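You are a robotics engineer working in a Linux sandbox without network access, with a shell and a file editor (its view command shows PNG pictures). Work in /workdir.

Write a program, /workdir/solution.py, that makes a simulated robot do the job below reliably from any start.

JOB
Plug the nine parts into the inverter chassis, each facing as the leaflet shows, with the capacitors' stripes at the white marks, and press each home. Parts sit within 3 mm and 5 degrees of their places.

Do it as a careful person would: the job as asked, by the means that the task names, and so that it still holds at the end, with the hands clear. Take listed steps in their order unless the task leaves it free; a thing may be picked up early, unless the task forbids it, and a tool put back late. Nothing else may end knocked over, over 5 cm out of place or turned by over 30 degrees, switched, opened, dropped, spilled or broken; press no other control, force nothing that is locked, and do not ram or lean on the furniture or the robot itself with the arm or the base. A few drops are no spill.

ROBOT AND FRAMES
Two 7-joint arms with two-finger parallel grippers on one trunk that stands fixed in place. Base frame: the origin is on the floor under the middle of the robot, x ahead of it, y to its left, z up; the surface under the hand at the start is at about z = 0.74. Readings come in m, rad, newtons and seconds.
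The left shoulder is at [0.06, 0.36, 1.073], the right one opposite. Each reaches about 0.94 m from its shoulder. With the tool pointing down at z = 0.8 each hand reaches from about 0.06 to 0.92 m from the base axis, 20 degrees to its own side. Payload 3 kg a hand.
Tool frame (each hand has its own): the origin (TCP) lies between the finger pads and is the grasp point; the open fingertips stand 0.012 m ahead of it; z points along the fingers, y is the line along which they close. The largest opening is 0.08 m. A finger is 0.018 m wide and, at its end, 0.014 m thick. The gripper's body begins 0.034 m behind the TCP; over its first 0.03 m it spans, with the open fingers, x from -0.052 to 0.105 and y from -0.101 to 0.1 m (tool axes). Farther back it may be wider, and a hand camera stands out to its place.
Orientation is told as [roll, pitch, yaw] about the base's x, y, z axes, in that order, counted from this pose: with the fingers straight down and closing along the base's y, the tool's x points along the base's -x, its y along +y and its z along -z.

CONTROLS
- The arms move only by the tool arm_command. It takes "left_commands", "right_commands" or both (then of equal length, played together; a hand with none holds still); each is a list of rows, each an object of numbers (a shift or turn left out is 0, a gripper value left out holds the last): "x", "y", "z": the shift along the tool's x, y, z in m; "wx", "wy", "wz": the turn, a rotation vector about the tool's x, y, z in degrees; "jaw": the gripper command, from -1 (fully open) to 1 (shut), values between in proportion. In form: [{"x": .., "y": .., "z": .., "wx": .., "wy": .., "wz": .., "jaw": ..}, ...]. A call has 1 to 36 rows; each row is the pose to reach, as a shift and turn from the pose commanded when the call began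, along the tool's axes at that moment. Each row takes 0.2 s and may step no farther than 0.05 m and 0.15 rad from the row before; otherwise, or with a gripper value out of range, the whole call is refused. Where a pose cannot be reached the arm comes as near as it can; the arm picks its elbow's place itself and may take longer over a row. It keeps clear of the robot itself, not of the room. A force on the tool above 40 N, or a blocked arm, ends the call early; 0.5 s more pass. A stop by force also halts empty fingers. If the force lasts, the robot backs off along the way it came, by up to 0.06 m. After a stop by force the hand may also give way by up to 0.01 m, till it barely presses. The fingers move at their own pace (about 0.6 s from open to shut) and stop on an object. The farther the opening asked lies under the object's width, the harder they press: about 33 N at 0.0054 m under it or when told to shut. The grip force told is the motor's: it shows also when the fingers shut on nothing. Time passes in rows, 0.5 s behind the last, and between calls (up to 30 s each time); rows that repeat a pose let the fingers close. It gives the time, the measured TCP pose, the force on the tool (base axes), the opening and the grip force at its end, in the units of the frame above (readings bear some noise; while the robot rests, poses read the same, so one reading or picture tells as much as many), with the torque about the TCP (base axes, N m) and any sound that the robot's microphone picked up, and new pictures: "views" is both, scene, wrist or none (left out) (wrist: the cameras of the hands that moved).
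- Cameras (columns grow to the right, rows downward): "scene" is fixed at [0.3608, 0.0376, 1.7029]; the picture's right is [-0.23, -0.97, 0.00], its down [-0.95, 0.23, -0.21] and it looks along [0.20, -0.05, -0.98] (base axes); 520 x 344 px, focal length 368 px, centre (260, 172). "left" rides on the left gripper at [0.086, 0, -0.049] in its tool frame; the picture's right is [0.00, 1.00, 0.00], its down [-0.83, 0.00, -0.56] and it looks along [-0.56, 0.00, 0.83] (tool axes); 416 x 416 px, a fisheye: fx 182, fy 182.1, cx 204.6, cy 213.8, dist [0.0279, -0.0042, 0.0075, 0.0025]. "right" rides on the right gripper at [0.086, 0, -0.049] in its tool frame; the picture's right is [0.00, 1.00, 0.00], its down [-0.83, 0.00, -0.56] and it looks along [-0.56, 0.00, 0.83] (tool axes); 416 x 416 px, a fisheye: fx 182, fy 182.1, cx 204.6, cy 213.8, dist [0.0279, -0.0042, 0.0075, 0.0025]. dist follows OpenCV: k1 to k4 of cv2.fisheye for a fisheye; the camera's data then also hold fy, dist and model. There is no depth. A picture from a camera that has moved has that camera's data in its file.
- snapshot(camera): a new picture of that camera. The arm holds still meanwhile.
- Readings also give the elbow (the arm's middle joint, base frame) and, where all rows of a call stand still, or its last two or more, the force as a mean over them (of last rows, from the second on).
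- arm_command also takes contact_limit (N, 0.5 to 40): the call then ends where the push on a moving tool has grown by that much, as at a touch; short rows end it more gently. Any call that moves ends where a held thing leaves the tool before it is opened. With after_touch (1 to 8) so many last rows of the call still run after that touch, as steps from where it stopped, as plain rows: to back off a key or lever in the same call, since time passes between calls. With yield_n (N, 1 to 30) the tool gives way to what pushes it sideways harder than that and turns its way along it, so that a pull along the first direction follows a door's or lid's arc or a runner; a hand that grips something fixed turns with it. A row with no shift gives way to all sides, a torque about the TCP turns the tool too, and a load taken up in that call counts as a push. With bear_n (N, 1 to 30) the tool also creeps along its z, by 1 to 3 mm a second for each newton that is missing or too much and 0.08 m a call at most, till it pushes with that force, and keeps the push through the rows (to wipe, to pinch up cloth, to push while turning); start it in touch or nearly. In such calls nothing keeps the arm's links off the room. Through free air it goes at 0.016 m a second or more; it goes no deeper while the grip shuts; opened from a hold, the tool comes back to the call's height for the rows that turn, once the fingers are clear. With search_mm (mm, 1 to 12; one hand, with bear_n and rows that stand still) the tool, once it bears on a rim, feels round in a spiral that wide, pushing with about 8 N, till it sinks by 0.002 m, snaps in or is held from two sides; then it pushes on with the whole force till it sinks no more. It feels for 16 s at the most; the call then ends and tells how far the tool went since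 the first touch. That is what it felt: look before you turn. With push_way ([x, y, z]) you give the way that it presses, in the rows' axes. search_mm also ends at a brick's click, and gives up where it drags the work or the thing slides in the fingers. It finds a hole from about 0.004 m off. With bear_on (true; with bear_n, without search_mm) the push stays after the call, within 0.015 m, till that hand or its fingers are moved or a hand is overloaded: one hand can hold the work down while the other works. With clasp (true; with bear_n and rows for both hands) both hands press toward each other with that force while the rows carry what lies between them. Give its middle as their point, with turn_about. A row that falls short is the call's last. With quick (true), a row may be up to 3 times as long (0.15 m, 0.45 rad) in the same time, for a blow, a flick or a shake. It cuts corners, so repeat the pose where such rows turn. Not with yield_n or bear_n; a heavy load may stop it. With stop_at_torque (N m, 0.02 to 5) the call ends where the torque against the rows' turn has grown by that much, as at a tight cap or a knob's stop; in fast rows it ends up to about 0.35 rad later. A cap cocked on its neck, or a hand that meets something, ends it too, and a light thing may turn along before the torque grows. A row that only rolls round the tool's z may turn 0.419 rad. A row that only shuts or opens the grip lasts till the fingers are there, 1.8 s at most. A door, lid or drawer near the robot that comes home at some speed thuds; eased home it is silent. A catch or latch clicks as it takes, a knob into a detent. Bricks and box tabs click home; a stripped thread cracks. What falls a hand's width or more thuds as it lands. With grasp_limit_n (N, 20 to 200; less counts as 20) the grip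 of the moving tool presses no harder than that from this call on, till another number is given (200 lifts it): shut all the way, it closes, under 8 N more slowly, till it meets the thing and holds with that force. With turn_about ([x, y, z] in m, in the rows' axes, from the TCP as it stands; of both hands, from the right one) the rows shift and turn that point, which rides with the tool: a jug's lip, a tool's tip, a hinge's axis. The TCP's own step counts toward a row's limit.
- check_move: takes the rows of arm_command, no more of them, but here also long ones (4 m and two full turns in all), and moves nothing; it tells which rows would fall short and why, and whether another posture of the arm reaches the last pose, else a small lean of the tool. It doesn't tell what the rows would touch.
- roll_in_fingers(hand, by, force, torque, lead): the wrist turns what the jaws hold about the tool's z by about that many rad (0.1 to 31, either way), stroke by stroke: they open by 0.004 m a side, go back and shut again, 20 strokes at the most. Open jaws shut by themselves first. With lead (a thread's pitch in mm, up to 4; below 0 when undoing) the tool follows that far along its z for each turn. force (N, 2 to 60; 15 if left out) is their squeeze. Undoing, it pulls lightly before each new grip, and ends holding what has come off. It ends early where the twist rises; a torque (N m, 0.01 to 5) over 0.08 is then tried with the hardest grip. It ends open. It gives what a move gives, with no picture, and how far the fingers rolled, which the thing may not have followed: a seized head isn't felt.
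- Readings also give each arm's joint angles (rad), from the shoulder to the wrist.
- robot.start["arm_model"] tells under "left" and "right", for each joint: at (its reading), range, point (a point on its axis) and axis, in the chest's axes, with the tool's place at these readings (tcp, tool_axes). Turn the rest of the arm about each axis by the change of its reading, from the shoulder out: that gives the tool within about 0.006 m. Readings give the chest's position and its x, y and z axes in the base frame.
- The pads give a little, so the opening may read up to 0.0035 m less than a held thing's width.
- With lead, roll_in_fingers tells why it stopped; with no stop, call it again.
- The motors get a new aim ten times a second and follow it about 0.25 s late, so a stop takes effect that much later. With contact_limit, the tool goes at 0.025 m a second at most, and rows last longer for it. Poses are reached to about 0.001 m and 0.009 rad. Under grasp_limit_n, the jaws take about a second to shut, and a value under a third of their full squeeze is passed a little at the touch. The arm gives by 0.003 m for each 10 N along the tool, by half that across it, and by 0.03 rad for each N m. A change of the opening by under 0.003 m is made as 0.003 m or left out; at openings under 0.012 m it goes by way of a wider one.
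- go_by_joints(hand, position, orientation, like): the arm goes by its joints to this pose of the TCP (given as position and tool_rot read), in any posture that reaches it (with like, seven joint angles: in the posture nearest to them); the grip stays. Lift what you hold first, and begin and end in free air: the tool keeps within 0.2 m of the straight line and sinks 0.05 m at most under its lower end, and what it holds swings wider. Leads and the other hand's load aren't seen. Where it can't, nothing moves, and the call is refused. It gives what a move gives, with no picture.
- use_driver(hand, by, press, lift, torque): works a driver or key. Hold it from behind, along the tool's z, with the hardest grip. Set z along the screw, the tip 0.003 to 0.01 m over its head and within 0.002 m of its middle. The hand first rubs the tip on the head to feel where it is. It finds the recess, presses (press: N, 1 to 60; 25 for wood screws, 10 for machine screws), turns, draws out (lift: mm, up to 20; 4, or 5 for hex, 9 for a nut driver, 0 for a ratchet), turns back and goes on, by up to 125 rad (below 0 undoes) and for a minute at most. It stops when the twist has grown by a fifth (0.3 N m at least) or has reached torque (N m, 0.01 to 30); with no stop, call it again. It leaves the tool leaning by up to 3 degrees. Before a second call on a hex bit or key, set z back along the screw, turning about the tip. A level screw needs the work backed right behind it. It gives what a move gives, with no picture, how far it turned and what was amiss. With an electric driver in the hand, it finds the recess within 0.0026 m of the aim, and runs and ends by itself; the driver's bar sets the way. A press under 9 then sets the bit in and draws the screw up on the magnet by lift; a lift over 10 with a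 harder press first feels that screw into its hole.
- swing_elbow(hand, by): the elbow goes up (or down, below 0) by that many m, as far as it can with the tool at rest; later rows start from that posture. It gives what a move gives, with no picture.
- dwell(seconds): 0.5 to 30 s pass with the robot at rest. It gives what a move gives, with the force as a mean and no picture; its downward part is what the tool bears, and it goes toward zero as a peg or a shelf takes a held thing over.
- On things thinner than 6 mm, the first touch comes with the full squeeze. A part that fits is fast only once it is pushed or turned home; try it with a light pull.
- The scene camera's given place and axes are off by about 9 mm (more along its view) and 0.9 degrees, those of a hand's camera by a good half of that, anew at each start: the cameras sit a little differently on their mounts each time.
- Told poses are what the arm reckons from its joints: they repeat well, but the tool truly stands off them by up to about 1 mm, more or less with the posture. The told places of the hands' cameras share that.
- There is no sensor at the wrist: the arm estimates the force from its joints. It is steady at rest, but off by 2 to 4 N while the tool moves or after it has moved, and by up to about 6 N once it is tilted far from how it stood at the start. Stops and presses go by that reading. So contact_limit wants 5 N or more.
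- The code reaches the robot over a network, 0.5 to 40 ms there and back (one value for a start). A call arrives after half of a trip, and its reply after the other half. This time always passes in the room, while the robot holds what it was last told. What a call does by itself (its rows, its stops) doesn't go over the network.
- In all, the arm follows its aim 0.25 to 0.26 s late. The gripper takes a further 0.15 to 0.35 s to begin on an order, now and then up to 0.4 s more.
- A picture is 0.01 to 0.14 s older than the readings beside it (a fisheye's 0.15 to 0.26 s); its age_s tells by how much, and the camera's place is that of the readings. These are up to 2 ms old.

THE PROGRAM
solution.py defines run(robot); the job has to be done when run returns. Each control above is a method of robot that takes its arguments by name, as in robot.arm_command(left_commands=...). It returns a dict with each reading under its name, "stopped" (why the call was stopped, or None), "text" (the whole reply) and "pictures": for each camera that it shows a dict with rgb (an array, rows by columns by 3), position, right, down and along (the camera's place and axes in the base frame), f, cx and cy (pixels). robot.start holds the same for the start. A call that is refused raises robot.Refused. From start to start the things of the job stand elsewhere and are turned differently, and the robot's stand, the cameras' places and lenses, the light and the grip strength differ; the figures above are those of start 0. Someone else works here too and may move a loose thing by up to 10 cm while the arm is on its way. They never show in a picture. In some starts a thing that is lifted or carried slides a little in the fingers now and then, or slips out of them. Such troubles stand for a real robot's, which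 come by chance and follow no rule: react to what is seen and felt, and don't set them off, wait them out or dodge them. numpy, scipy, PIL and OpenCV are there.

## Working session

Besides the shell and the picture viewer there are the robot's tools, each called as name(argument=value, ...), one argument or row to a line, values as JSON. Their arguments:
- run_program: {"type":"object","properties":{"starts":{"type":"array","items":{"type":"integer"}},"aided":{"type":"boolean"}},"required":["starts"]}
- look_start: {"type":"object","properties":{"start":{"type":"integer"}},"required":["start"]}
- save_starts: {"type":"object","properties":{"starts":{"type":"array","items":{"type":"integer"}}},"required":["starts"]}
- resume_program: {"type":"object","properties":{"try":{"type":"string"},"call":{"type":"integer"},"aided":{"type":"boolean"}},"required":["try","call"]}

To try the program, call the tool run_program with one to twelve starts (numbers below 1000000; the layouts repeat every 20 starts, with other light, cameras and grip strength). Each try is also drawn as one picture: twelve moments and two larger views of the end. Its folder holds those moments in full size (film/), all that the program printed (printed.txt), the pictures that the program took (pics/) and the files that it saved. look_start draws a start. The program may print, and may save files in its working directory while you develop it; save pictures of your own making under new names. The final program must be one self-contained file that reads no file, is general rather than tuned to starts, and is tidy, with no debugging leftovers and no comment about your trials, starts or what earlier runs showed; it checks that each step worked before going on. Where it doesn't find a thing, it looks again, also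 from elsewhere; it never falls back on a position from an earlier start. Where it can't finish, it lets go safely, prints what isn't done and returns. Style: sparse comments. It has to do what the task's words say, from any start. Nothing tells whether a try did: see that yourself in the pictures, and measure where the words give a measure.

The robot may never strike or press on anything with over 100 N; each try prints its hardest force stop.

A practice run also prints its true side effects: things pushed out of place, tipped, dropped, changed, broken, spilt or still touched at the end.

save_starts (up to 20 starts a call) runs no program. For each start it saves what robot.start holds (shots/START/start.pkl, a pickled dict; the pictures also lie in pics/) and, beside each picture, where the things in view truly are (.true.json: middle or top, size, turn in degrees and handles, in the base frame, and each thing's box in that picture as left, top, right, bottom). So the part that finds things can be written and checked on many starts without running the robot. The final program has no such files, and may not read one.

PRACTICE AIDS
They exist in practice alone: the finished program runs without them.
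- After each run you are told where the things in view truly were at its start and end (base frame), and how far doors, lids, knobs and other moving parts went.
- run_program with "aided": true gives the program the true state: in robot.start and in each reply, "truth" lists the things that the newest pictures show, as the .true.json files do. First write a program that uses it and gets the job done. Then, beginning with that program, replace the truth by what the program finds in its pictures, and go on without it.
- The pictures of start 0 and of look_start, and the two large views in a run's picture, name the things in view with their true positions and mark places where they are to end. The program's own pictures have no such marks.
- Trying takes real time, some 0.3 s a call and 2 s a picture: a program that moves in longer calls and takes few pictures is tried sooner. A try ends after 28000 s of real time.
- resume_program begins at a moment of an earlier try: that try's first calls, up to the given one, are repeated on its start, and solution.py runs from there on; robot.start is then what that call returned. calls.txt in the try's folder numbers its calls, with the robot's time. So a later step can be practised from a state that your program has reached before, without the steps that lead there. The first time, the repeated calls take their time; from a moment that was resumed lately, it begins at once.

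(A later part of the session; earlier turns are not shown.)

```bash
cd /workdir && cat src/c_vision.py
```

```text
# ---------------------------------------------------------------- pictures

class View:
    """One picture, with the camera's told pose and a correction of it."""

    def __init__(self, picture, mount, hand):
        u, _, vt = np.linalg.svd(np.c_[picture["right"], picture["down"], picture["along"]])
        self.told, self.mount, self.own = Pose(picture["position"], u @ vt), mount, np.zeros(6)
        self.focal = np.array([picture["f"], picture["fy"]])
        self.middle = np.array([picture["cx"], picture["cy"]], float)
        self.bend = np.array(picture["dist"], float)
        self.rgb = np.array(picture["rgb"], np.float32)
        self.hand = hand

    @property
    def pose(self):
        return self.told.nudged(self.mount + self.own)

    def stretch(self, angle):
        square = angle * angle
        k1, k2, k3, k4 = self.bend.tolist()
        return 1 + square * (k1 + square * (k2 + square * (k3 + square * k4)))

    def image_of(self, q):
        r = np.hypot(q[..., 0], q[..., 1]) + 1e-12
        angle = np.minimum(np.arctan2(r, q[..., 2]), 1.5)
        return self.middle + self.focal * q[..., :2] * (angle * self.stretch(angle) / r)[..., None]

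    def project(self, points):
        return self.image_of(self.pose.local(points))

    def rays(self, pixels):
        m = (pixels - self.middle) / self.focal
        r = angle = np.linalg.norm(m, axis=-1) + 1e-12
        for _ in range(6):
            angle = r / self.stretch(np.minimum(angle, 1.3))
        return np.c_[m * (np.sin(angle) / r)[:, None], np.cos(angle)] @ self.pose.R.T

    def covers(self, pixels):
        size = np.array(self.rgb.shape[1::-1])
        return np.linalg.norm(pixels - size / 2, axis=-1) < size[0] / 2 - 8

    def read(self, pixels, how=cv2.INTER_LINEAR):
        listed = pixels.reshape(-1, 2).astype(np.float32)
        rows = np.resize(listed, (len(listed) // 1024 + 1, 1024, 2))
        values = cv2.remap(self.rgb, rows, None, how, borderMode=cv2.BORDER_REPLICATE)
        return values.reshape(-1, 3)[:len(listed)].reshape(pixels.shape[:-1] + (3,))

    def balance(self, bodies):
        """Scales the colours so that the bare table has its palette colour."""
        pixels = np.mgrid[:self.rgb.shape[1]:7, :self.rgb.shape[0]:7].reshape(2, -1).T.astype(float)
        rays = self.rays(pixels)
        depth, _, colour, _ = cast(bodies + [self.hand], self.pose.p, rays)
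        x, y, _ = (self.pose.p + rays * depth[:, None]).T
        samples = self.read(pixels[(colour == TABLE) & self.covers(pixels) & (x > 0.25) & (x < 0.78) & (abs(y) < 0.7)])
        if len(samples) > 20:
            tints = unit(samples)
            misfit = np.linalg.norm(tints - np.median(tints, axis=0), axis=1)
            self.rgb *= PALETTE[TABLE] / np.median(samples[misfit <= np.median(misfit)], axis=0)
        return self


# ---------------------------------------------------------------- searching by colour

HUES = np.array([[0.707, -0.707, 0.0], [0.408, 0.408, -0.816]]).T


def colour_fit(rgb):
    """Log likelihood of each palette colour, in sun or shade."""
    def beyond(value, low, high):
        return value - np.clip(value, low, high)

    light = np.maximum(rgb.mean(-1, keepdims=True), 0) + 6
    chroma, hues = np.linalg.norm(PALETTE @ HUES, axis=1), unit(PALETTE @ HUES + 1e-6)
    along, across = rgb @ HUES @ hues.T / light, rgb @ HUES @ (hues[:, ::-1] * (1, -1)).T / light
    grain = 0.012 + 0.04 * SATURATIONS[:, 1] + 1.3 / light
    misfit = ((beyond(along, *SATURATIONS.T) / grain) ** 2 + (across / grain) ** 2
              + (beyond(np.log(light), *np.log(LIGHTS.T)) / 0.2) ** 2
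              + (beyond(along * light, -99, 1.2 * chroma + 12) / 8) ** 2)
    volume = (np.ptp(SATURATIONS, axis=1) + 2.5 * grain) * 2.5 * grain * (np.ptp(np.log(LIGHTS), axis=1) + 0.5)
    fits = np.log(np.exp(-0.5 * misfit) / volume + 0.25)
    fits[..., BLACK] = fits[..., [BLACK, TRAY]].max(-1)
    return fits


class Evidence:
    """How much better each colour explains the pixels round a place than the known bodies do."""

    def __init__(self, view, bodies, centre, radius, most=110):
        self.view, self.camera = view, view.pose
        half = min(1.3 * view.focal[0] * radius / np.linalg.norm(centre - self.camera.p), 208)
        self.size = min(most, int(2 * half) + 2)
        self.step = 2 * half / self.size
        self.corner = np.clip(view.project(centre), half, 416 - half) - half
        pixels = self.corner + np.indices((self.size, self.size)).transpose(1, 2, 0) * self.step
        self.rays = view.rays(pixels.reshape(-1, 2))
        self.depth, _, self.colour, _ = cast(bodies + [view.hand], self.camera.p, self.rays)
        fits, nearby = colour_fit(view.read(pixels)), self.nearby(self.colour)
        gain = np.clip(fits - np.where(nearby, fits, -9).max(2, keepdims=True), -3, 3)
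        blind = nearby[..., HAND] | ~view.covers(pixels)
        blind[[0, -1]] = blind[:, [0, -1]] = True
        gain[blind] = 0
        self.gain, self.blind = gain.reshape(-1, len(PALETTE)), blind.ravel()

    def nearby(self, colour):
        return ndimage.maximum_filter(colour.reshape(self.size, -1, 1) == np.arange(len(PALETTE)), (3, 3, 1))

    def cells(self, q):
        cell = np.clip((self.view.image_of(q) - self.corner) / self.step + 0.5, 0, self.size - 1).astype(int)
        return cell[..., 0] * self.size + cell[..., 1]

    def score(self, skin, places, turns):
        """Summed gain of a coloured skin at each of many poses."""
        points, normals, areas, colours = skin
        places, turns = np.float32(self.camera.local(places)), np.float32(turns.transpose(0, 2, 1) @ self.camera.R)
        q = np.float32(points) @ turns + places[:, None]
        distance = np.sqrt(np.einsum("npk,npk->np", q, q))
        shown = np.maximum(-np.einsum("npk,npk->np", np.float32(normals) @ turns, q), 0) / distance ** 3
        cells = self.cells(q)
        shown *= self.depth[cells] > distance - 2 * MM
        return (shown * self.gain[cells, colours]) @ areas * self.view.focal[0] ** 2

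    def gains(self, shape, pose, blurred=False):
        """The gain of each pixel that a body at this pose would fill; if blurred, with any colour next to it."""
        depth, _, colour, _ = cast([(shape, pose)], self.camera.p, self.rays)
        filled = (depth < 9) & (depth < self.depth + MM) & ~self.blind
        if blurred:
            nearby = self.nearby(np.where(filled, colour, self.colour)).reshape(self.gain.shape)
            return np.where(nearby, self.gain, -3).max(1)[filled] * self.step ** 2
        return self.gain[filled, colour[filled]] * self.step ** 2


def climb(evidence, skin, poses, spread, axes=np.eye(3), keep=5, rounds=8):
    """The best few unlike poses among those given, improved by random steps along the axes, with their scores."""
    middle = skin[0].mean(0)
    skin = (skin[0] - middle,) + skin[1:]

    def judge(places, turns):
        some = 200000 // len(skin[0])
        return np.concatenate([sum(e.score(skin, places[k:k + some], turns[k:k + some]) for e in evidence)
                               for k in range(0, len(places), some)])

    places, turns = poses[0] + poses[1] @ middle, poses[1]
    scores, found = judge(places, turns), []
    dice = np.random.default_rng(0)
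    while len(found) < keep and scores.max() > -np.inf:
        place, facing = places[scores.argmax()], turns[scores.argmax()]
        scores[((turns * facing).sum((1, 2)) > 2.6) & (np.linalg.norm(places - place, axis=1) < 0.05)] = -np.inf
        for k in range(rounds):
            steps = dice.normal(size=(48, 6)) * spread * 0.75 ** k * (dice.random((48, 6)) < 0.7)
            steps[0] = 0
            tried = place + steps[:, :3] @ axes.T, turn(steps[:, 3:] @ axes.T) @ facing
            merits = judge(*tried)
            place, facing = (t[merits.argmax()] for t in tried)
        found.append((merits.max(), Pose(place - facing @ middle, facing)))
    return sorted(found, key=lambda f: -f[0])


# ---------------------------------------------------------------- fitting models to edges

def shaded(colour, normal):
    return PALETTE[colour] * (0.55 + 0.45 * np.clip(normal[:, 2:], -0.4, 1))


class Edges:
    """Points on the edges of a body that a view should show, and where it does show them."""

    def __init__(self, view, shape, pose, others, spacing):
        camera = view.pose
        facing = np.einsum("esk,ek->es", shape.sides, pose.local(camera.p) - shape.ends[:, 0]) > 0
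        sharp = (shape.sides[:, 0] * shape.sides[:, 1]).sum(1) < 0.75
        used = np.flatnonzero((facing[:, 0] != facing[:, 1]) | (facing.all(1) & sharp))
        ends = view.project(pose(shape.ends[used]))
        count = (np.linalg.norm(ends[:, 1] - ends[:, 0], axis=1) / spacing + 0.5).astype(int)
        edge = np.repeat(used, count)
        share = (np.arange(len(edge)) - np.repeat(np.cumsum(count) - count, count) + 0.5) / np.repeat(count, count)
        run = shape.ends[edge, 1] - shape.ends[edge, 0]
        points = shape.ends[edge, 0] + run * share[:, None]
        world = pose(points)
        pixels = view.project(world)
        along = unit(view.project(pose(points + run * 1e-3)) - pixels)
        across = along[:, ::-1] * (1, -1)
        distance = np.linalg.norm(world - camera.p, axis=1)

        bodies = [(shape, pose)] + others + [view.hand]
        steps = np.array([-0.15, 0.15, -1.6, 1.6])[:, None, None]
        hits = cast(bodies, camera.p, view.rays((pixels + steps * across).reshape(-1, 2)))
        depth, which, colour = (h.reshape(4, -1) for h in hits[:3])
        tone = shaded(hits[2], hits[3]).reshape(4, -1, 3)
        keep = view.covers(pixels) & (depth[:2] > distance - 0.8 * MM).all(0) & (which[:2] == 0).any(0)
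        keep &= (colour != HAND).all(0) & (which >= 0).all(0)
        keep &= np.linalg.norm(tone[1] - tone[0], axis=1) > 18
        uneven = np.where(np.linalg.norm(unit(tone[1]) - unit(tone[0]), axis=1) > 0.12, 1.4, 1)[:, None]
        contrasts = np.stack([tone[1] * k - tone[0] / k for k in (1, uneven, 1 / uneven)], axis=1)
        crowded = (abs(tone[2:] - tone[:2]).max((0, 2)) > 25)
        self.trust = np.where(colour[0] == colour[1], 0.4, 1.0)[keep] * np.where(crowded, 0.25, 1.0)[keep]
        self.view, self.points, self.contrasts = view, points[keep], contrasts[keep]
        self.edge, self.share = edge[keep], share[keep]  # DEV
        self.along, self.across = along[keep], across[keep]
        self.outward = (self.slopes(pose)[0][:, :3] * (self.points - shape.centre)).sum(1)

    def search(self, pose, reach):
        """Finds each edge across its line; where the hues differ, either side may be in sun or in shade."""
        view = self.view
        pixels = view.project(pose(self.points))
        steps = np.arange(-reach - 1, reach + 1.01, 0.5)
        line = pixels[:, None] + steps[:, None] * self.across[:, None]
        profile = sum(view.read(line + k * self.along[:, None], how=cv2.INTER_CUBIC) for k in (-1, 0, 1)) / 3
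        change = profile[:, 2:] - profile[:, :-2]
        slope = unit(self.contrasts) @ change.transpose(0, 2, 1)
        before, here, after = slope[..., :-2], slope[..., 1:-1], slope[..., 2:]
        likeness = here / (np.linalg.norm(change[:, None, 1:-1], axis=3) + 2)
        merit = np.sqrt(np.maximum(here, 0)) * likeness ** 2 * np.exp(-0.5 * (steps[2:-2] / reach) ** 2)
        merit *= ((here >= before) & (here > after)) * np.array([[1], [0.7], [0.7]])
        peak = (np.arange(len(merit)),) + np.unravel_index(merit.reshape(len(merit), -1).argmax(1), merit.shape[1:])
        bulge = np.minimum(before[peak] - 2 * here[peak] + after[peak], -1e-6)
        offset = steps[2:-2][peak[2]] + np.clip(0.25 * (before[peak] - after[peak]) / bulge, -0.3, 0.3)
        self.found = pixels + offset[:, None] * self.across
        contrast = self.contrasts[peak[:2]]
        self.strength = np.clip(here[peak] / (3 + 0.08 * np.linalg.norm(contrast, axis=1)), 0, 1) ** 2 * (merit[peak] > 0)
        self.swelling = np.c_[np.sign(contrast.sum(1)), self.outward]

    def misses(self, pose):
        return ((self.view.project(pose(self.points)) - self.found) * self.across).sum(1)

    def slopes(self, pose):
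        """Change of the misses with a twist of the body and with one of the camera."""
        camera = self.view.pose
        q = camera.local(pose(self.points))
        base = self.view.image_of(q)
        g = np.stack([((self.view.image_of(q + e * 1e-6) - base) * self.across).sum(1) for e in np.eye(3)], 1) * 1e6
        h = g @ camera.R.T @ pose.R
        return np.c_[h, np.cross(self.points, h)], -np.c_[g, np.cross(q, g)]

    def weights(self, misses, scale):
        return self.trust * self.strength / (1 + (misses / scale) ** 2) ** 2


def spreads(shift, degrees):
    return np.r_[np.broadcast_to(shift, 3) * MM, np.radians(np.broadcast_to(degrees, 3))] + 1e-7


def fit(shape, start, views, others, spread, reaches, axes=None, roll=0.0, calibrate=False):
    """The share of a body's edges that the views show at the best pose near start, and that pose.

    The spread tells how far the pose may be off, along the body's axes or the given ones, and roll how
    many degrees more about its own z. Glare and errors of size are allowed for. To calibrate, the views'
    mount and own poses are corrected as well.
    """
    small = shape.radius < 0.06
    frame_turn = np.kron(np.eye(2), np.eye(3) if axes is None else axes.T @ start.R)
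    belief = np.r_[spread, 0.5, 0.015 if small else 1e-4]
    if calibrate:
        belief = np.r_[belief, spreads((5, 5, 9), 0.6), np.tile(spreads(0.4, 0.06), len(views))]
    stiffness = np.diag(belief ** -2)
    stiffness[:6, :6] = np.linalg.inv(frame_turn.T * spread ** 2 @ frame_turn + np.diag(spreads(0, UP * roll) ** 2))
    pose, swell, support = start, np.zeros(2), 0.0
    for reach in reaches:
        edges = [Edges(view, shape, pose, others, 2.0 if small else 4.0) for view in views]
        seen = [(k, e) for k, e in enumerate(edges) if len(e.points) > 2]
        if not seen:
            return 0.0, start
        for _, e in seen:
            e.search(pose, reach)
        for scale in (0.7, 0.5):
            state = np.r_[start.twist_to(pose), swell]
            if calibrate:
                state = np.r_[state, views[0].mount, np.concatenate([view.own for view in views])]
            normal, pull = stiffness.copy(), -stiffness @ state
            for k, e in seen:
                misses = e.misses(pose) + e.swelling @ swell
                slopes = np.zeros((len(misses), len(state)))
                slopes[:, :6], camera = e.slopes(pose)
                slopes[:, 6:8] = e.swelling
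                if calibrate:
                    slopes[:, 8:14] = slopes[:, 14 + 6 * k:20 + 6 * k] = camera
                weights = e.weights(misses, reach * scale) / 0.7 ** 2
                normal += slopes.T @ (slopes * weights[:, None])
                pull -= slopes.T @ (weights * misses)
            step = np.linalg.solve(normal, pull)
            pose, swell = pose.nudged(step[:6]), swell + step[6:8]
            if calibrate:
                views[0].mount += step[8:14]
                for view, own in zip(views, step[14:].reshape(-1, 6)):
                    view.own += own
        support = (sum(e.weights(e.misses(pose) + e.swelling @ swell, 1.5).sum() for _, e in seen)
                   / (sum(e.trust.sum() for _, e in seen) + 3))
    return support, pose
```

```bash
cd /workdir && cat src/d_scene.py
```

```text
# ---------------------------------------------------------------- what stands where

AREA_CORNER, AREA_SIZE, CELL = np.array([0.14, -0.8]), np.array([0.96, 1.7]), 4 * MM
GRID = AREA_CORNER + (np.indices((AREA_SIZE / CELL).round().astype(int)).transpose(1, 2, 0) + 0.5) * CELL


def outline_points(prisms, step):
    ends = Shape(prisms).ends
    return np.concatenate([np.linspace(a, b, int(np.linalg.norm(b - a) / step) + 2) for a, b in ends])


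# One finger, with the strip that its tip sweeps as it closes.
FINGER_POINTS = np.unique(outline_points(fingers(0)[:2] + block(0, 0, 18, 10, 11.9, 12, HAND), 3 * MM).round(4), axis=0)
HOUSING_POINTS = np.r_[outline_points(HOUSING.prisms, 12 * MM), HOUSING.skin(14 * MM)[0]]
HOUSING_POINTS = HOUSING_POINTS[(HOUSING_POINTS[:, 2] > -0.07) | (np.arange(len(HOUSING_POINTS)) % 4 == 0)]


class Relief:
    """The height of everything on the table, by the millimetre."""

    def __init__(self, bodies, clutter):
        self.exact = cv2.resize(clutter + np.float32(TABLE_TOP), None, fx=CELL / MM, fy=CELL / MM)
        known = np.zeros_like(self.exact)
        for corners in sorted((pose(p.corners) for shape, pose in bodies for p in shape.prisms),
                              key=lambda c: c[:, 2].max()):
            cv2.fillConvexPoly(known, cv2.convexHull(np.int32(self.cells(corners)[:, ::-1])), corners[:, 2].max())
        self.exact = np.maximum(self.exact, known)
        self.near, self.wide = (cv2.dilate(self.exact, np.ones((n, n), np.uint8)) for n in (3, 15))

    def cells(self, points):
        return np.clip((points[..., :2] - AREA_CORNER) / MM, 0, np.array(self.exact.shape) - 1).astype(int)

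    def gaps(self, heights, points):
        cells = self.cells(points)
        return (points[..., 2] - heights[cells[..., 0], cells[..., 1]]).min(-1)

    def clearance(self, places, turns, openings):
        """How far the hand stays above everything at each of many poses."""
        found = []
        for k in range(0, len(places), 400):
            p, across = places[k:k + 400, None], turns[k:k + 400].transpose(0, 2, 1)
            finger = FINGER_POINTS + openings[k:k + 400, None, None] * (0, 0.5, 0)
            found.append(np.min([self.gaps(self.near, p + finger @ across),
                                 self.gaps(self.near, p + finger * (1, -1, 1) @ across),
                                 self.gaps(self.wide, p + HOUSING_POINTS @ across) - MM], axis=0))
        return np.concatenate(found + [[]])


class Thing:
    """Something whose seat is its pose on a base: a tray, the chassis, a hand or nothing."""

    def __init__(self, name, shape, colour):
        self.name, self.shape, self.colour = name, shape, colour
        self.base = self.seat = None
        self.last_seen, self.ruled_out = np.array([0.5, 0.0, TABLE_TOP]), []

    @property
    def known(self):
        return self.seat is not None and (not isinstance(self.base, Thing) or self.base.known)

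    @property
    def pose(self):
        return self.seat if self.base is None else self.base.pose @ self.seat

    @property
    def centre(self):
        return self.pose(self.shape.centre)

    def put(self, pose, base=None):
        self.base, self.seat = base, pose if base is None else base.pose.inverse() @ pose

    def lose(self):
        if self.known:
            self.last_seen = self.centre
        self.base = self.seat = None


class Part(Thing):
    def __init__(self, name, kind, holder, nest, socket):
        super().__init__(name, kind.shape, kind.colour)
        self.kind, self.holder = kind, holder
        self.nest, self.socket = Pose(np.array(nest) * MM), Pose(np.array(socket) * MM)
        self.base, self.seat = holder, self.nest
        self.undisturbed, self.pressed = True, False
        self.width, self.reseats, self.failed_grasps = 0.0, 0, []

    @property
    def held(self):
        return isinstance(self.base, Arm)

    def put(self, pose, base=None):
        """The fuse is alike all round and at both ends, so it is kept in the attitude nearest to upright."""
        if self.kind is FUSE and not isinstance(base, Arm) and abs(pose.R[2, 0]) < 0.9:
            along = pose.R[:, 0] * (-1 if base is not None and pose.R[:, 0] @ base.pose.R[:, 0] < 0 else 1)
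            across = unit(np.cross(UP, along))
            pose = Pose(pose.p, np.c_[along, across, np.cross(along, across)])
        super().put(pose, base)


def spun(centres, turns, offsets, yaws, middle):
    """Poses with their middle at each centre and offset, in each attitude and at each yaw."""
    shifts = np.array([(x, y, 0) for x in offsets for y in offsets]) * MM
    spots = (np.reshape(centres, (-1, 1, 3)) + shifts).reshape(-1, 3)
    turns = (turn(np.radians(yaws)[:, None] * UP)[:, None] @ np.array(turns)).reshape(-1, 3, 3)
    return (spots[:, None] - turns @ middle).reshape(-1, 3), np.tile(turns, (len(spots), 1, 1))


def best(scored):
    return max(scored, key=lambda entry: entry[0])


class Scene:
    def __init__(self):
        self.chassis = Thing("chassis", CHASSIS, BOARD)
        trays = {CAPACITOR_TRAY: Thing("capacitor tray", CAPACITOR_TRAY, TRAY),
                 MODULE_TRAY: Thing("module tray", MODULE_TRAY, TRAY)}
        self.trays = list(trays.values())
        self.bases = [self.chassis] + self.trays
        self.parts = [Part(name, kind, trays[shape], nest, socket) for name, kind, shape, nest, socket in LEAFLET]
        self.clutter = np.zeros(GRID.shape[:2], np.float32)

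    def bodies(self, *without):
        return [(t.shape, t.pose) for t in self.bases + self.parts if t.known and t not in without] + [BENCH]

    def relief(self, *without):
        return Relief(self.bodies(*without)[:-1], self.clutter)

    def load(self, base):
        return [part for part in self.parts if part.base is base]

    def base_under(self, place):
        for base in self.bases:
            if base.known and (abs(base.pose.local(place)) < base.shape.corners.max(0))[:2].all():
                return base
        return None

    def map_clutter(self, views):
        """Takes each large patch that no view shows as table for an obstacle, rising from its edge."""
        bodies, spots = self.bodies(), np.c_[GRID.reshape(-1, 2), np.full(GRID.size // 2, TABLE_TOP)]
        bare = Relief(bodies[:-1], 0 * self.clutter).wide[2::4, 2::4].ravel() > TABLE_TOP + MM
        for view in views:
            pixels = view.project(spots)
            fits = colour_fit(view.read(pixels))
            bare |= (view.covers(pixels) & (np.linalg.norm(spots - view.pose.p, axis=1) < 0.6)
                     & (fits[:, TABLE] > fits[:, [HAND, WHITE, METAL]].max(1) + 2))
        covered = ~ndimage.binary_opening(bare.reshape(self.clutter.shape), np.ones((5, 5)))
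        covered = ndimage.binary_opening(covered, np.ones((17, 17)))
        inside = ndimage.distance_transform_edt(covered) * CELL
        self.clutter = np.float32(np.clip(1.5 * inside - 0.03, 0.02, 0.28) * covered)

    def seeds(self, views, colours, heights, blur, count):
        """Places at these heights where the views show these colours and nothing known explains them."""
        bodies, spots = self.bodies(), np.dstack([GRID, heights + 0 * self.clutter])
        total = np.zeros(self.clutter.shape)
        for view in views:
            e = Evidence(view, bodies, view.pose(UP * 0.1), 1.0, 170)
            q = e.camera.local(spots)
            cells, distance = e.cells(q), np.linalg.norm(q, axis=2)
            total += np.maximum(e.gain[:, colours].max(1), -1)[cells] * (e.depth[cells] > distance) / distance
        likely = np.where(self.clutter > 0, 0.25, 1) * (self.clutter < 0.05) * (GRID[..., 0] < 0.9)
        total = ndimage.gaussian_filter(total * likely, blur / CELL)
        peaks = (total == ndimage.maximum_filter(total, int(4 * blur / CELL) + 3)) & (total > 0)
        return list(spots[peaks][np.argsort(-total[peaks])[:count]])

    def base_seeds(self, base, views):
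        colours, level = ([BOARD], BOARD_TOP) if base is self.chassis else ([TRAY, PINK], TABLE_TOP)
        return [seed - 6 * MM * UP for seed in self.seeds(views, colours, level + 6 * MM, 0.04, 2)]

    def part_seeds(self, part, views):
        return self.seeds(views, [part.colour], self.relief().exact[2::4, 2::4] + 8 * MM, 6 * MM, 4)

    def presence(self, thing, pose, views):
        """From -1 to 1: how well the colours in the views bear out a thing at this pose."""
        bodies, shape = self.bodies(thing), thing.shape
        gains = np.concatenate([Evidence(view, bodies, pose(shape.centre), shape.radius, 60).gains(shape, pose, True)
                                for view in views] + [[]])
        return gains.sum() / (abs(gains).sum() + 60)

    def match_base(self, base, views, centre, yaws=range(0, 360, 9), rise=0):
        """The best score and pose for the chassis or a tray, level and near the centre."""
        bodies = self.bodies(base, *self.load(base))
        evidence = [Evidence(view, bodies, centre, 0.17, 150) for view in views]
        skins = [base.shape.skin(7 * MM)]
        for part in self.load(base):
            points, normals, areas, colours = part.shape.skin(12 * MM)
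            skins.append((part.seat(points), normals @ part.seat.R.T, areas, colours))
        skin = [np.concatenate(column) for column in zip(*skins)]
        skin = tuple(column[skin[1][:, 2] > 0.5] for column in skin)
        poses = spun(centre, [np.eye(3)], range(-24, 25, 12), yaws, np.zeros(3))
        return climb(evidence, skin, poses, spreads((8, 8, rise), (0, 0, 4)), keep=6, rounds=12)[0]

    def match_part(self, part, views, centre):
        """The best score and pose for a part near the centre, however it lies."""
        bodies, shape = self.bodies(part), part.shape
        views = sorted(views, key=lambda view: np.linalg.norm(view.pose.p - centre))[:3]
        evidence = [Evidence(view, bodies, centre, shape.radius + 0.025, 90) for view in views]
        places, turns = spun(centre, part.kind.rests, (-9, -3, 3, 9), np.arange(0, 360, 20), shape.centre)
        relief = Relief(bodies[:-1], 0 * self.clutter)
        points = shape.skin(8 * MM)[0]
        places[:, 2] -= relief.gaps(relief.exact, places[:, None] + points @ turns.transpose(0, 2, 1))
        starts = [pose for _, pose in climb(evidence, shape.skin(5 * MM), (places, turns), spreads(3, 9), keep=20)[:8]]
        seats = [base.pose @ seat @ flat(0, 0, 0, yaw) for yaw in (0, 180)
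                 for base, seat in ((part.holder, part.nest), (self.chassis, part.socket)) if base.known]
        found = []
        for start in starts + [seat for seat in seats if np.linalg.norm(seat(shape.centre) - centre) < 0.03]:
            support, pose = fit(shape, start, views, bodies, spreads(3, 10), (5, 4, 3, 2, 1.5))
            found.append((sum(e.gains(shape, pose).sum() for e in evidence) * (0.5 + support), pose))
        note("match", part.name, [(round(s), round(p.yaw), round(p.tilt)) for s, p in found])  # DEV
        return best(found)

    def calibrate(self, views):
        """Corrects the chassis' pose and the camera mount that the views share; true if the views agree."""
        chassis, bodies = self.chassis, self.bodies(self.chassis)
        for _ in range(3):
            supports = []
            for view in views:
                view.own = np.zeros(6)
                rough = self.match_base(chassis, [view], chassis.pose.p, [chassis.pose.yaw], rise=8)[1]
                support, seen = best(fit(CHASSIS, start, [view], bodies, spreads(6, 0.7), (10, 7, 5, 3, 2))
                                     for start in (chassis.pose, rough))
                view.own = view.told.twist_to(chassis.pose @ seen.inverse() @ view.pose) - view.mount
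                supports.append(support)
            good = [view for view, support in zip(views, supports) if support >= 0.68 * max(supports)]
            start = flat(*chassis.pose.p[:2], BOARD_TOP, chassis.pose.yaw)
            support, pose = fit(CHASSIS, start, good, bodies, spreads((9, 9, 0.3), (0.05, 0.05, 4)), (3, 3, 2, 1.5),
                                calibrate=True)
            note("calibrate", support, np.round(supports, 2), views[0].mount, pose.p, pose.yaw, max(np.linalg.norm(view.own[:3]) for view in good) * 1000)  # DEV
            chassis.put(pose)
            if len(good) == len(views):
                break
        return len(good) > 3 and support > 0.45 and max(np.linalg.norm(view.own[:3]) for view in good) < 3 * MM

    def confirm(self, thing, views, starts, spread, leeway=0.0, roll=0.0):
        """Fits a thing from each start, the first preferred, and puts it there if the views bear it out."""
        found = []
        for start in starts:
            thing.put(start, thing.base)
            support, pose = fit(thing.shape, start, views, self.bodies(thing), spread,
                                (7, 5, 3, 2, 1.5) if found else (4, 3, 2, 1.5), np.eye(3), roll)
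            found.append((support - 0.06 * bool(found), support, pose))
        _, support, pose = best(found)
        thing.put(pose, thing.base)
        presence = self.presence(thing, pose, views)
        note("track", thing.name, support, presence, starts[0].twist_to(pose), "other" if pose is not found[0][2] else "")  # DEV
        if thing in self.bases:
            needed = 0.45 if presence > 0.4 else 0.52
        else:
            needed = max(0.56, 0.8 - presence)
        if support + leeway <= needed:
            thing.put(starts[0], thing.base)
        return support + leeway > needed

    def track_base(self, base, views, leeway=0.0):
        """Corrects the pose of the chassis or a tray; false if it isn't near where it was."""
        start = flat(*base.pose.p[:2], BOARD_TOP if base is self.chassis else TABLE_TOP, base.pose.yaw)
        rough = self.match_base(base, views, start.p, [start.yaw])[1]
        return self.confirm(base, views, [start, rough], spreads((3, 3, 0.7), (0.15, 0.15, 2)), leeway)

    def track_part(self, part, views, leeway=0.0):
        """Corrects the pose of a part; false if it isn't near where it was."""
        shape, bodies = part.shape, self.bodies(part)
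        evidence = [Evidence(view, bodies, part.centre, shape.radius + 0.02, 90) for view in views]
        roll = 15 if part.kind is CAPACITOR and part.pose.tilt > 45 else 0
        turns = [part.pose.R @ about("z", k * roll) for k in (range(-3, 4) if roll else [0])]
        poses = spun(part.centre, turns, range(-12, 13, 4), (-15, 0, 15), shape.centre)
        rough = climb(evidence, shape.skin(4 * MM), poses, spreads((2, 2, 0), (0, 0, 6)), keep=1)[0][1]
        if part.undisturbed:
            spread = spreads((1.0, 1.0, 0.3), 0.4)
        else:
            spread = spreads((1.5, 1.5, 1.0 if part.base is self.chassis else 0.5), (1.2, 1.2, 3))
        beside = [part.pose.shifted(np.r_[way, 0]) for way in circle(0, 0, 5 * MM, 4)]
        return self.confirm(part, views, [part.pose, rough] + beside, spread, leeway, roll)

    def faces_away(self, part, views):
        """True if the views put the marks of a part's front on its back."""
        (xs, y, z, gap, faint), vote = part.kind.marks, 0.0
        tint = unit(PALETTE[part.colour] - PALETTE[part.colour].mean() / 2)
        for view, side in itertools.product(views, (-1, 1)):
            face = part.pose(MM * np.array([[(x, side * y, z + k) for x in xs] for k in range(-gap - 2, gap + 3)]))
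            to = (face - view.pose.p).reshape(-1, 3)
            if (cast(self.bodies() + [view.hand], view.pose.p, unit(to))[0] > np.linalg.norm(to, axis=1)).all():
                pixels = view.project(face)
                lines = np.log(np.maximum(view.read(pixels).mean(1) @ tint, 0) + 4)
                dark = (np.minimum(lines[:5], lines[-5:]) - lines[gap:gap + 5]).max()
                area = cv2.contourArea(cv2.convexHull(np.float32(pixels.reshape(-1, 2))))
                vote += side * np.clip(dark - faint, -faint, faint) * area
                note("ink", part.name, side, dark, area)  # DEV
        return vote > 0

    def identify(self, part, views):
        """Finds how a part lies where it is supposed to be; false, and the part unknown, if it isn't there."""
        pose = self.match_part(part, views, part.centre)[1]
        part.put(pose, self.base_under(pose(part.shape.centre)))
        if not self.confirm(part, views, [part.pose], spreads(1, 3), 0.06):
            part.base = part.seat = None
            return False
        if part.kind.marks and self.faces_away(part, views):
            note("EVENT flipped", part.name)  # DEV
            part.seat = part.seat @ HALF_TURN
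        part.undisturbed = False
        self.clutter[(np.linalg.norm(GRID - part.centre[:2], axis=2) < 0.06) & (self.clutter < 0.05)] = 0
        return True

    def track_held(self, part, view):
        """Finds where a part sits in the fingers now; it can have slid and turned between the pads."""
        tool, bodies, shape = part.base.pose, self.bodies(part), part.shape
        evidence = Evidence(view, bodies, part.centre, shape.radius + 0.015, 130)
        slides = [tool @ Pose(np.array([x, 0, z]) * MM, about("y", angle)) @ part.seat
                  for x in range(-8, 9, 4) for z in range(-4, 17, 4) for angle in range(-40, 41, 10)]
        poses = np.array([pose.p for pose in slides]), np.array([pose.R for pose in slides])
        climbed = climb([evidence], shape.skin(4 * MM), poses, spreads((2, 0, 2), (0, 5, 0)), tool.R, keep=2)
        starts = [(part.pose, 0.8, 1.5)] + [(part.pose.shifted(-drop * MM * UP), 1.5, 4) for drop in (2, 5, 8)]
        found = []
        for start, shift, degrees in starts + [(pose, 3, 6) for _, pose in climbed]:
            support, pose = fit(shape, start, [view], bodies, spreads((shift, 0.5, shift), (0.4, degrees, 0.4)),
                                (4, 3, 2, 1.5), tool.R, 1.5 if part.kind is CAPACITOR else 0)
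            found.append((support - 0.08 * bool(found) - 0.12 * (not pose.is_near(part.pose, 14 * MM, 10)), pose))
        note("held", part.name, *[f"{s:.2f} " + fmt(tool.twist_to(p @ part.seat.inverse())) for s, p in [best(found), found[0]]], np.round([f[0] for f in found], 2))  # DEV
        part.put(best(found)[1], part.base)
```

```bash
cd /workdir && cat src/e_arm.py src/f_plan.py
```

```text
# ---------------------------------------------------------------- the arms

DOWN = np.diag([-1.0, 1.0, -1.0])
WIDE_OPEN = 0.08
WRIST_POINTS = 0.07 * np.r_[[-UP], np.c_[circle(0, 0, 0.7, 8), np.full(8, -0.7)], np.c_[circle(0, 0, 1, 8), np.zeros(8)]]


class Trouble(Exception):
    """A step didn't go as it should."""


def attitude(R):
    """A tool's lean, as a turn vector, and its spin about its own axis."""
    lean = aligning(UP, -R[:, 2])
    return turn_vector(lean), np.radians(Pose(R=lean.T @ R @ DOWN).yaw)


def lean_of(turns):
    return np.arccos(np.clip(-turns[..., 2, 2], -1, 1))


def jaw_for(opening):
    return 1 - 2 * min(opening, WIDE_OPEN) / WIDE_OPEN


def wrapped(angle):
    return (angle + np.pi) % (2 * np.pi) - np.pi


class Arm:
    def __init__(self, robot, side):
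        self.robot, self.side, self.sign = robot, side, 1 if side == "left" else -1
        model = robot.start["arm_model"][side]
        self.shoulder = np.add(robot.start["chest position"], model["point"][0])
        self.roll_middle, self.roll_span = np.mean(model["range"][6]), np.ptp(model["range"][6]) / 2
        self.rest_pose = Pose((0.40, 0.50 * self.sign, 1.03), DOWN)
        self.easy_joints = [0, 0, 0, 2.3, 0, 0.9, 0]
        self.reply, self.mount, self.tangled = robot.start, np.zeros(6), False

    def reading(self, name):
        return np.array(self.reply[f"{self.side}_{name}"], float)

    @property
    def pose(self):
        return Pose(self.reading("position"), Rotation.from_euler("xyz", self.reading("tool_rot")).as_matrix() @ DOWN)

    @property
    def width(self):
        return float(self.reading("width"))

    def view(self, picture):
        return View(picture, self.mount, (Shape(fingers(self.width, 1.5) + PALM), self.pose))

    def posture(self, places, turns):
        """Roughly, with the elbow up: the reach, the wrist's bend and place, the last joint's angle from its middle."""
        pointing = turns[..., 2]
        back = places - 0.207 * pointing - self.shoulder
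        reach = np.linalg.norm(back, axis=-1)
        ahead, aside = unit(back), unit(np.cross(UP, back))
        span = np.clip(reach - 0.07, 0.2, 0.715)[..., None]
        dip = np.arccos((span ** 2 + 0.393 ** 2 - 0.327 ** 2) / (2 * 0.393 * span)) + 0.21
        hinge = np.cross(np.cos(dip) * ahead + np.sin(dip) * np.cross(aside, ahead), pointing)
        bend = (hinge * aside).sum(-1)
        hinge = hinge + 0.15 * aside
        wrist = back + self.shoulder + 0.088 * unit(np.cross(hinge, pointing))
        roll = self.sign * np.arctan2(-(hinge * turns[..., 0]).sum(-1), (hinge * turns[..., 1]).sum(-1))
        return reach, bend, wrist, wrapped(roll - self.roll_middle)

    @property
    def roll(self):
        return self.posture(self.pose.p, self.pose.R)[3]

    def wrist_gaps(self, relief, places, turns):
        return relief.gaps(relief.wide, self.posture(places, turns)[2][:, None] + WRIST_POINTS)

    def strain(self, places, turns):
        """A cost for how awkward tool poses are."""
        reach, bend, _, roll = self.posture(places, turns)
        lean = lean_of(turns)
        excess = [(reach - 0.70) / 0.045, (0.40 - reach) / 0.04, (0.1 - bend) / 0.15,
                  (abs(roll) - self.roll_span + 0.5 + 0.3 * lean) / 0.25]
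        return (np.maximum(excess, 0) ** 2).sum(0) + reach + (lean / 0.5) ** 2 + 0.02 * abs(roll)

    def facing(self, place, roll):
        """The upright tool pose at a place with the last joint so many degrees from its middle."""
        x, y, _ = place - self.shoulder
        return Pose(place, turn(UP * (np.arctan2(y, x) + self.sign * (self.roll_middle + np.radians(roll)))) @ DOWN)

    def route(self, a, b, pace, swing):
        """Tool poses on the way from a to b, wide of the shoulder and spinning the way that the last joint allows."""
        (lean_a, spin_a), (lean_b, spin_b) = attitude(a.R), attitude(b.R)
        line = np.linspace(a.p, b.p, 41) - self.shoulder
        radii = np.linalg.norm(line[:, :2], axis=1)
        line[:, :2] *= np.maximum(min(0.38, radii[0], radii[-1]) / radii, 1)[:, None]
        way = np.r_[0, np.cumsum(np.linalg.norm(np.diff(line, axis=0), axis=1) + 1e-9)]

        def poses(spin, count):
            share = np.linspace(0, 1, count + 1)[:, None]
            return (self.shoulder + np.hstack([np.interp(share * way[-1], way, column) for column in line.T]),
                    turn(lean_a + share * (lean_b - lean_a)) @ turn((spin_a + share * spin) * UP) @ DOWN)

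        spin, leaning = wrapped(spin_b - spin_a), np.linalg.norm(lean_b - lean_a)
        if abs(spin) + leaning + 5 * np.linalg.norm(b.p[:2] - a.p[:2]) > 0.2:
            spin = min((spin + lap * 2 * np.pi for lap in (0, 1, -1)),
                       key=lambda s: abs(np.unwrap(self.posture(*poses(s, 24))[3])).max() + 0.01 * abs(s))
        steps = max(way[-1] / pace, (abs(spin) + leaning) / swing)
        return tuple(column[1:] for column in poses(spin, int(steps) + 1))

    def path(self, stations, pace, swing):
        legs = zip([self.pose] + stations, stations)
        return [[Pose(*pose) for pose in zip(*self.route(a, b, pace, swing))] for a, b in legs]

    def rows(self, poses):
        start, rows, swing = self.pose, [], np.zeros(3)
        for pose in poses:
            twist = start.twist_to(pose)
            swing = min(twist[3:], twist[3:] - 2 * np.pi * unit(twist[3:]), key=lambda w: np.linalg.norm(w - swing))
            rows.append(dict(zip(("x", "y", "z", "wx", "wy", "wz"), np.r_[twist[:3], np.degrees(swing)].tolist())))
        return rows

    def call(self, control, **arguments):
        try:
            self.reply = control(**arguments)
        except self.robot.Refused as refusal:
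            self.tangled = True
            raise Trouble(f"the {self.side} arm refuses: {refusal}") from None
        return self.reply

    def command(self, rows, **options):
        return self.call(self.robot.arm_command, **{f"{self.side}_commands": rows}, **options)

    def can_follow(self, stations):
        rows = self.rows(sum(self.path(stations, 0.3, 0.5), []))
        try:
            text = self.robot.check_move(**{f"{self.side}_commands": rows[:36]})["text"]
        except self.robot.Refused:
            note("refused")  # DEV
            return False
        note("check", len(rows), text)  # DEV
        return "would fall short" not in text

    def follow(self, stations, opening=None, **options):
        """Moves through the stations, pausing at each; gives why it stopped early, if it did."""
        poses = sum((leg + leg[-1:] for leg in self.path(stations, 0.035, 0.12)), [])
        while poses:
            rows = self.rows(poses[:35])
            rows = list(itertools.takewhile(lambda row: np.linalg.norm([row["wx"], row["wy"], row["wz"]]) < 175, rows))
            if opening is not None:
                rows[0]["jaw"] = jaw_for(opening)
            if self.command(rows + rows[-1:], **options)["stopped"]:
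                return self.reply["stopped"]
            poses = poses[len(rows):]
        return None

    def move(self, stations, opening=None, within=6 * MM, **options):
        """Moves through the stations and makes sure of reaching the last."""
        for _ in range(3):
            stopped = self.follow(stations, opening, **options)
            if stopped:
                raise Trouble(f"the {self.side} arm {stopped}")
            if self.pose.is_near(stations[-1], within, 1.2):
                return
            note("miss", self.pose.twist_to(stations[-1]))  # DEV
            if not self.pose.is_near(stations[-1], 0.025, 12):
                break
            stations = stations[-1:]
        if not self.pose.is_near(stations[-1], within + 2 * MM, 2.3):
            self.tangled = True
            raise Trouble(f"the {self.side} arm doesn't reach its aim")

    def untangle(self):
        """Rises and goes to rest by the joints, in an easy posture."""
        self.follow([self.pose.shifted(max(self.rest_pose.p[2] - self.pose.p[2], 0) * UP)])
        if self.pose.p[2] > TABLE_TOP + 0.2:
            self.call(self.robot.go_by_joints, hand=self.side, position=self.rest_pose.p.tolist(),
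                      orientation=[0, 0, 0], like=self.easy_joints)
        self.tangled = False

    def set_jaws(self, opening):
        self.command([{"jaw": jaw_for(opening)}])

    def press(self, force, **options):
        """Bears straight down with a force, then eases off; true if something snapped home."""
        down = (-self.pose.R[2]).tolist()
        reply = self.command([{}] * 6, bear_n=force, push_way=down, **options)
        note("press", force, reply["t"], reply.get("heard"), self.reading("wrist_force"), reply["stopped"])  # DEV
        if np.linalg.norm(self.reading("wrist_force")) > 7:
            self.command([{}] * 6, bear_n=1, push_way=down)
        return "snap" in str(reply.get("heard"))


# ---------------------------------------------------------------- choosing grasps and places

SPARE = 5 * MM


class Grasps:
    """Tool poses in a part's frame, each with the width that it takes, the opening for it and a cost."""

    def __init__(self, places, turns, widths, openings, costs):
        self.columns = places, turns, widths, openings, costs
        self.places, self.turns, self.widths, self.openings, self.costs = self.columns

    def __getitem__(self, which):
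        return Grasps(*(column[which] for column in self.columns))

    def __len__(self):
        return len(self.costs)

    def at(self, pose):
        return pose(self.places), pose.R @ self.turns

    def dearer(self, by):
        return Grasps(*self.columns[:-1], self.costs + by)

    def clear_at(self, pose, relief):
        """Those that leave the hand clear of everything with the part at a pose; close calls cost more."""
        turns = self.at(pose)[1]
        some = self[(turns[:, 2, 2] < -0.45) & (abs(turns[:, 2, 1]) < 0.43)]
        places, turns = some.at(pose)
        gaps = relief.clearance(places, turns, some.openings)
        return some.dearer(np.maximum(1 - gaps / (5 * MM), 0) ** 2 + 8 * turns[:, 2, 1] ** 2)[gaps > 1.2 * MM]


def with_openings(places, turns, widths, costs):
    """Each grasp twice: with room to spare beside the part and, dearer, with half of that."""
    both = [(places, turns, widths, widths + 2 * SPARE, costs), (places, turns, widths, widths + SPARE, costs + 1.5)]
    return Grasps(*map(np.concatenate, zip(*both)))


def pinch_grasps(kind, pinch):
    azimuth, x, y, width, length, low, high = pinch
    across = about("z", azimuth)[:, 0]
    along, origin = np.cross(across, UP), np.array([x, y, 0.0])
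    side = 2 * (length // 4 + 2) if length > 10 else 2
    u, z, angle = (g.ravel() for g in np.meshgrid(np.arange(-side, side + 1, 2), np.arange(high + 6, low - 7, -2),
                                                  np.radians(np.arange(-180, 180, 5))))

    def on_pad(points):
        du, dz = np.float32(points[:, 0] - u[:, None]), np.float32(points[:, 1] - z[:, None])
        sin, cos = np.float32(np.sin(angle)[:, None]), np.float32(np.cos(angle)[:, None])
        return abs(du * cos + dz * sin), du * sin - dz * cos

    face = (np.indices((12, 12)).reshape(2, -1).T + 0.5) / 12 * (length, high - low) + (-length / 2, low)
    touch = np.clip(9.5 - np.abs(on_pad(face)), 0, 1).prod(0)
    full = min(length, 18) * min(high - low, 18)
    cover = np.minimum(touch.mean(1) * length * (high - low) / full, 1)
    lever = touch @ face[:, 0] / (touch.sum(1) + 1e-6) + origin @ along
    costs = 2.5 * (1 - cover) ** 2 + 25 * np.maximum(0.3 - cover, 0) + 1 - full / 324 + (lever / 7) ** 2 + (u / 20) ** 2

    points = (outline_points(kind.shape.prisms, 4 * MM) / MM - origin) @ np.c_[along, UP, across]
    hull, proud = points[ConvexHull(points[:, :2]).vertices], points[abs(points[:, 2]) > width / 2 + 1.5]
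    sideways, ahead = on_pad(proud)
    good = (cover > 0.12) & (costs < 7) & (on_pad(hull)[1] > -32).all(1) & ((sideways > 12) | (ahead > 10.5)).all(1)

    pointing = np.outer(np.sin(angle), along) - np.outer(np.cos(angle), UP)
    places = (origin + np.outer(u, along) + np.outer(z, UP) - 3 * pointing) * MM
    turns = np.stack([np.cross(across, pointing), np.broadcast_to(across, pointing.shape), pointing], 2)
    return [(places[good], turns[good] * flip, np.full(good.sum(), width * MM), costs[good])
            for flip in ((1, 1, 1), (-1, -1, 1))]


@functools.lru_cache(None)
def all_grasps(kind):
    return with_openings(*map(np.concatenate, zip(*sum((pinch_grasps(kind, pinch) for pinch in kind.pinches), []))))


class Plan:
    """One hand takes a part and brings it to a seat on a base, or on the table."""

    def __init__(self, cost, arm, grasp, base, seat):
        self.cost, self.arm, self.base, self.seat = cost, arm, base, seat
        self.grasp, self.width, self.opening = Pose(grasp.places, grasp.turns), grasp.widths, grasp.openings

    @property
    def goal(self):
        return self.seat if self.base is None else self.base.pose @ self.seat

    def is_clear(self, grasp, relief, least):
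        tool = self.goal @ grasp
        return relief.clearance(tool.p[None], tool.R[None], self.opening[None])[0] > least


def free_spots(relief, near):
    """A few well separated places on the table with much room round them."""
    room = ndimage.distance_transform_edt(relief.exact[2::4, 2::4] < TABLE_TOP + MM) * CELL
    cost = (np.linalg.norm(GRID - near[:2], axis=2) + 6 * np.maximum(0.15 - room, 0)
            + 5 * np.maximum(0.36 - GRID[..., 0], 0))
    spots = []
    for _ in range(5):
        spots.append(np.r_[GRID.reshape(-1, 2)[cost.argmin()], TABLE_TOP])
        cost[np.linalg.norm(GRID - spots[-1][:2], axis=2) < 0.12] = np.inf
    return spots


class Planner:
    """Finds ways to bring a part home or else to a handier place."""

    def __init__(self, scene, arms, part):
        self.scene, self.arms, self.part = scene, arms, part
        self.relief, self.home = scene.relief(part), scene.chassis.pose @ part.socket
        if part.held:
            grasp = part.seat.inverse()
            self.grasps = with_openings(grasp.p[None], grasp.R[None], np.array([part.width]), np.zeros(1))
        else:
            self.grasps = all_grasps(part.kind).clear_at(part.pose, self.relief)
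            for failed in part.failed_grasps:
                self.grasps = self.grasps.dearer(1.5 * ((self.grasps.turns * failed.R).sum((1, 2)) > 2.85))

    def effort(self, arm, grasps, pose):
        places, turns = grasps.at(pose)
        return arm.strain(places, turns) + 99 * (arm.wrist_gaps(self.relief, places, turns) < 5 * MM)

    def options(self, grasps, base, seat, extra, count):
        """For each arm, the cheapest few unlike grasps that take the part to a seat."""
        part, goal, found = self.part, seat if base is None else base.pose @ seat, []
        for arm in [part.base] if part.held else self.arms:
            costs = grasps.costs + self.effort(arm, grasps, goal) + extra
            if not part.held:
                costs += self.effort(arm, grasps, part.pose)
            if base is not None:
                costs += 0.6 * grasps.costs + 2 * np.maximum(lean_of(grasps.at(goal)[1]) / 0.3 - 1, 0) ** 2
            for _ in range(count):
                if len(costs) and costs.min() < 80:
                    k = costs.argmin()
                    found.append(Plan(costs[k], arm, grasps[k], base, seat))
                    costs[(grasps.turns * grasps.turns[k]).sum((1, 2)) > 2.93] = np.inf
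        return found

    def still_to_do(self, pose):
        """A guess at the cost of the steps that follow once the part lies at a pose."""
        if pose.tilt < 10:
            holds = [about("z", yaw) @ DOWN for yaw in (0, 180)]
            return 6 + min(arm.strain(pose.p, pose.R @ hold) + arm.strain(self.home.p, self.home.R @ hold)
                           for arm in self.arms for hold in holds)
        top = unit(pose.R[:, 2] * (1, 1, 0) + 1e-6)
        hold = about("z", np.degrees(np.arctan2(top[1], top[0]))) @ about("y", min(50, pose.tilt / 2)) @ DOWN
        return 10 + pose.tilt / 8 + min(arm.strain(pose.p, hold) for arm in self.arms)

    def to_socket(self):
        return self.options(self.grasps.clear_at(self.home, self.relief), self.scene.chassis, self.part.socket, 0, 5)

    def to_nest(self):
        part, relief, found = self.part, self.relief, []
        if part.holder.known and (part.held or np.linalg.norm(part.pose.p - part.holder.pose(part.nest.p)) > 5 * MM):
            for seat in (part.nest, part.nest @ HALF_TURN):
                nest = part.holder.pose @ seat
                if relief.gaps(relief.exact, nest(part.shape.skin(4 * MM)[0])) > -10 * MM:
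                    found += self.options(self.grasps.clear_at(nest, relief), part.holder, seat,
                                          self.still_to_do(nest) + 2, 2)
        return found

    def to_table(self):
        part, found = self.part, []
        bare, spots = Relief([], 0 * self.scene.clutter), free_spots(self.relief, (part.pose.p + self.home.p) / 2)
        for rest, risk in [(rest, 0) for rest in part.kind.steady] + [(part.pose.R, 25)]:
            middle, depth = rest @ part.shape.centre * (1, 1, 0), (part.shape.corners @ rest[2]).min()
            seats = [(k, flat(*spot, yaw) @ Pose(-middle - depth * UP, rest))
                     for k, spot in enumerate(spots) for yaw in range(0, 360, 30)]
            some = self.grasps.clear_at(seats[0][1], bare)
            leans = sum(lean_of(some.at(pose)[1]) ** 2 for pose in (part.pose, seats[0][1]))
            some = some[np.argsort(some.costs + 4 * leans)[:200]]
            for k, seat in seats if len(some) else []:
                found += self.options(some, None, seat, self.still_to_do(seat) + risk + 0.2 * k, 1)
        return found

    def plans(self, homeward=True):
        """The plans, best first; detours are only worked out where no easy way home serves."""
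        found = sorted(self.to_socket() if homeward else [], key=lambda plan: plan.cost)
        while found and found[0].cost < 10:
            yield found.pop(0)
        for plan in sorted(found + self.to_nest() + self.to_table(), key=lambda plan: plan.cost):
            if plan.is_clear(plan.grasp, self.relief, MM):
                yield plan
```

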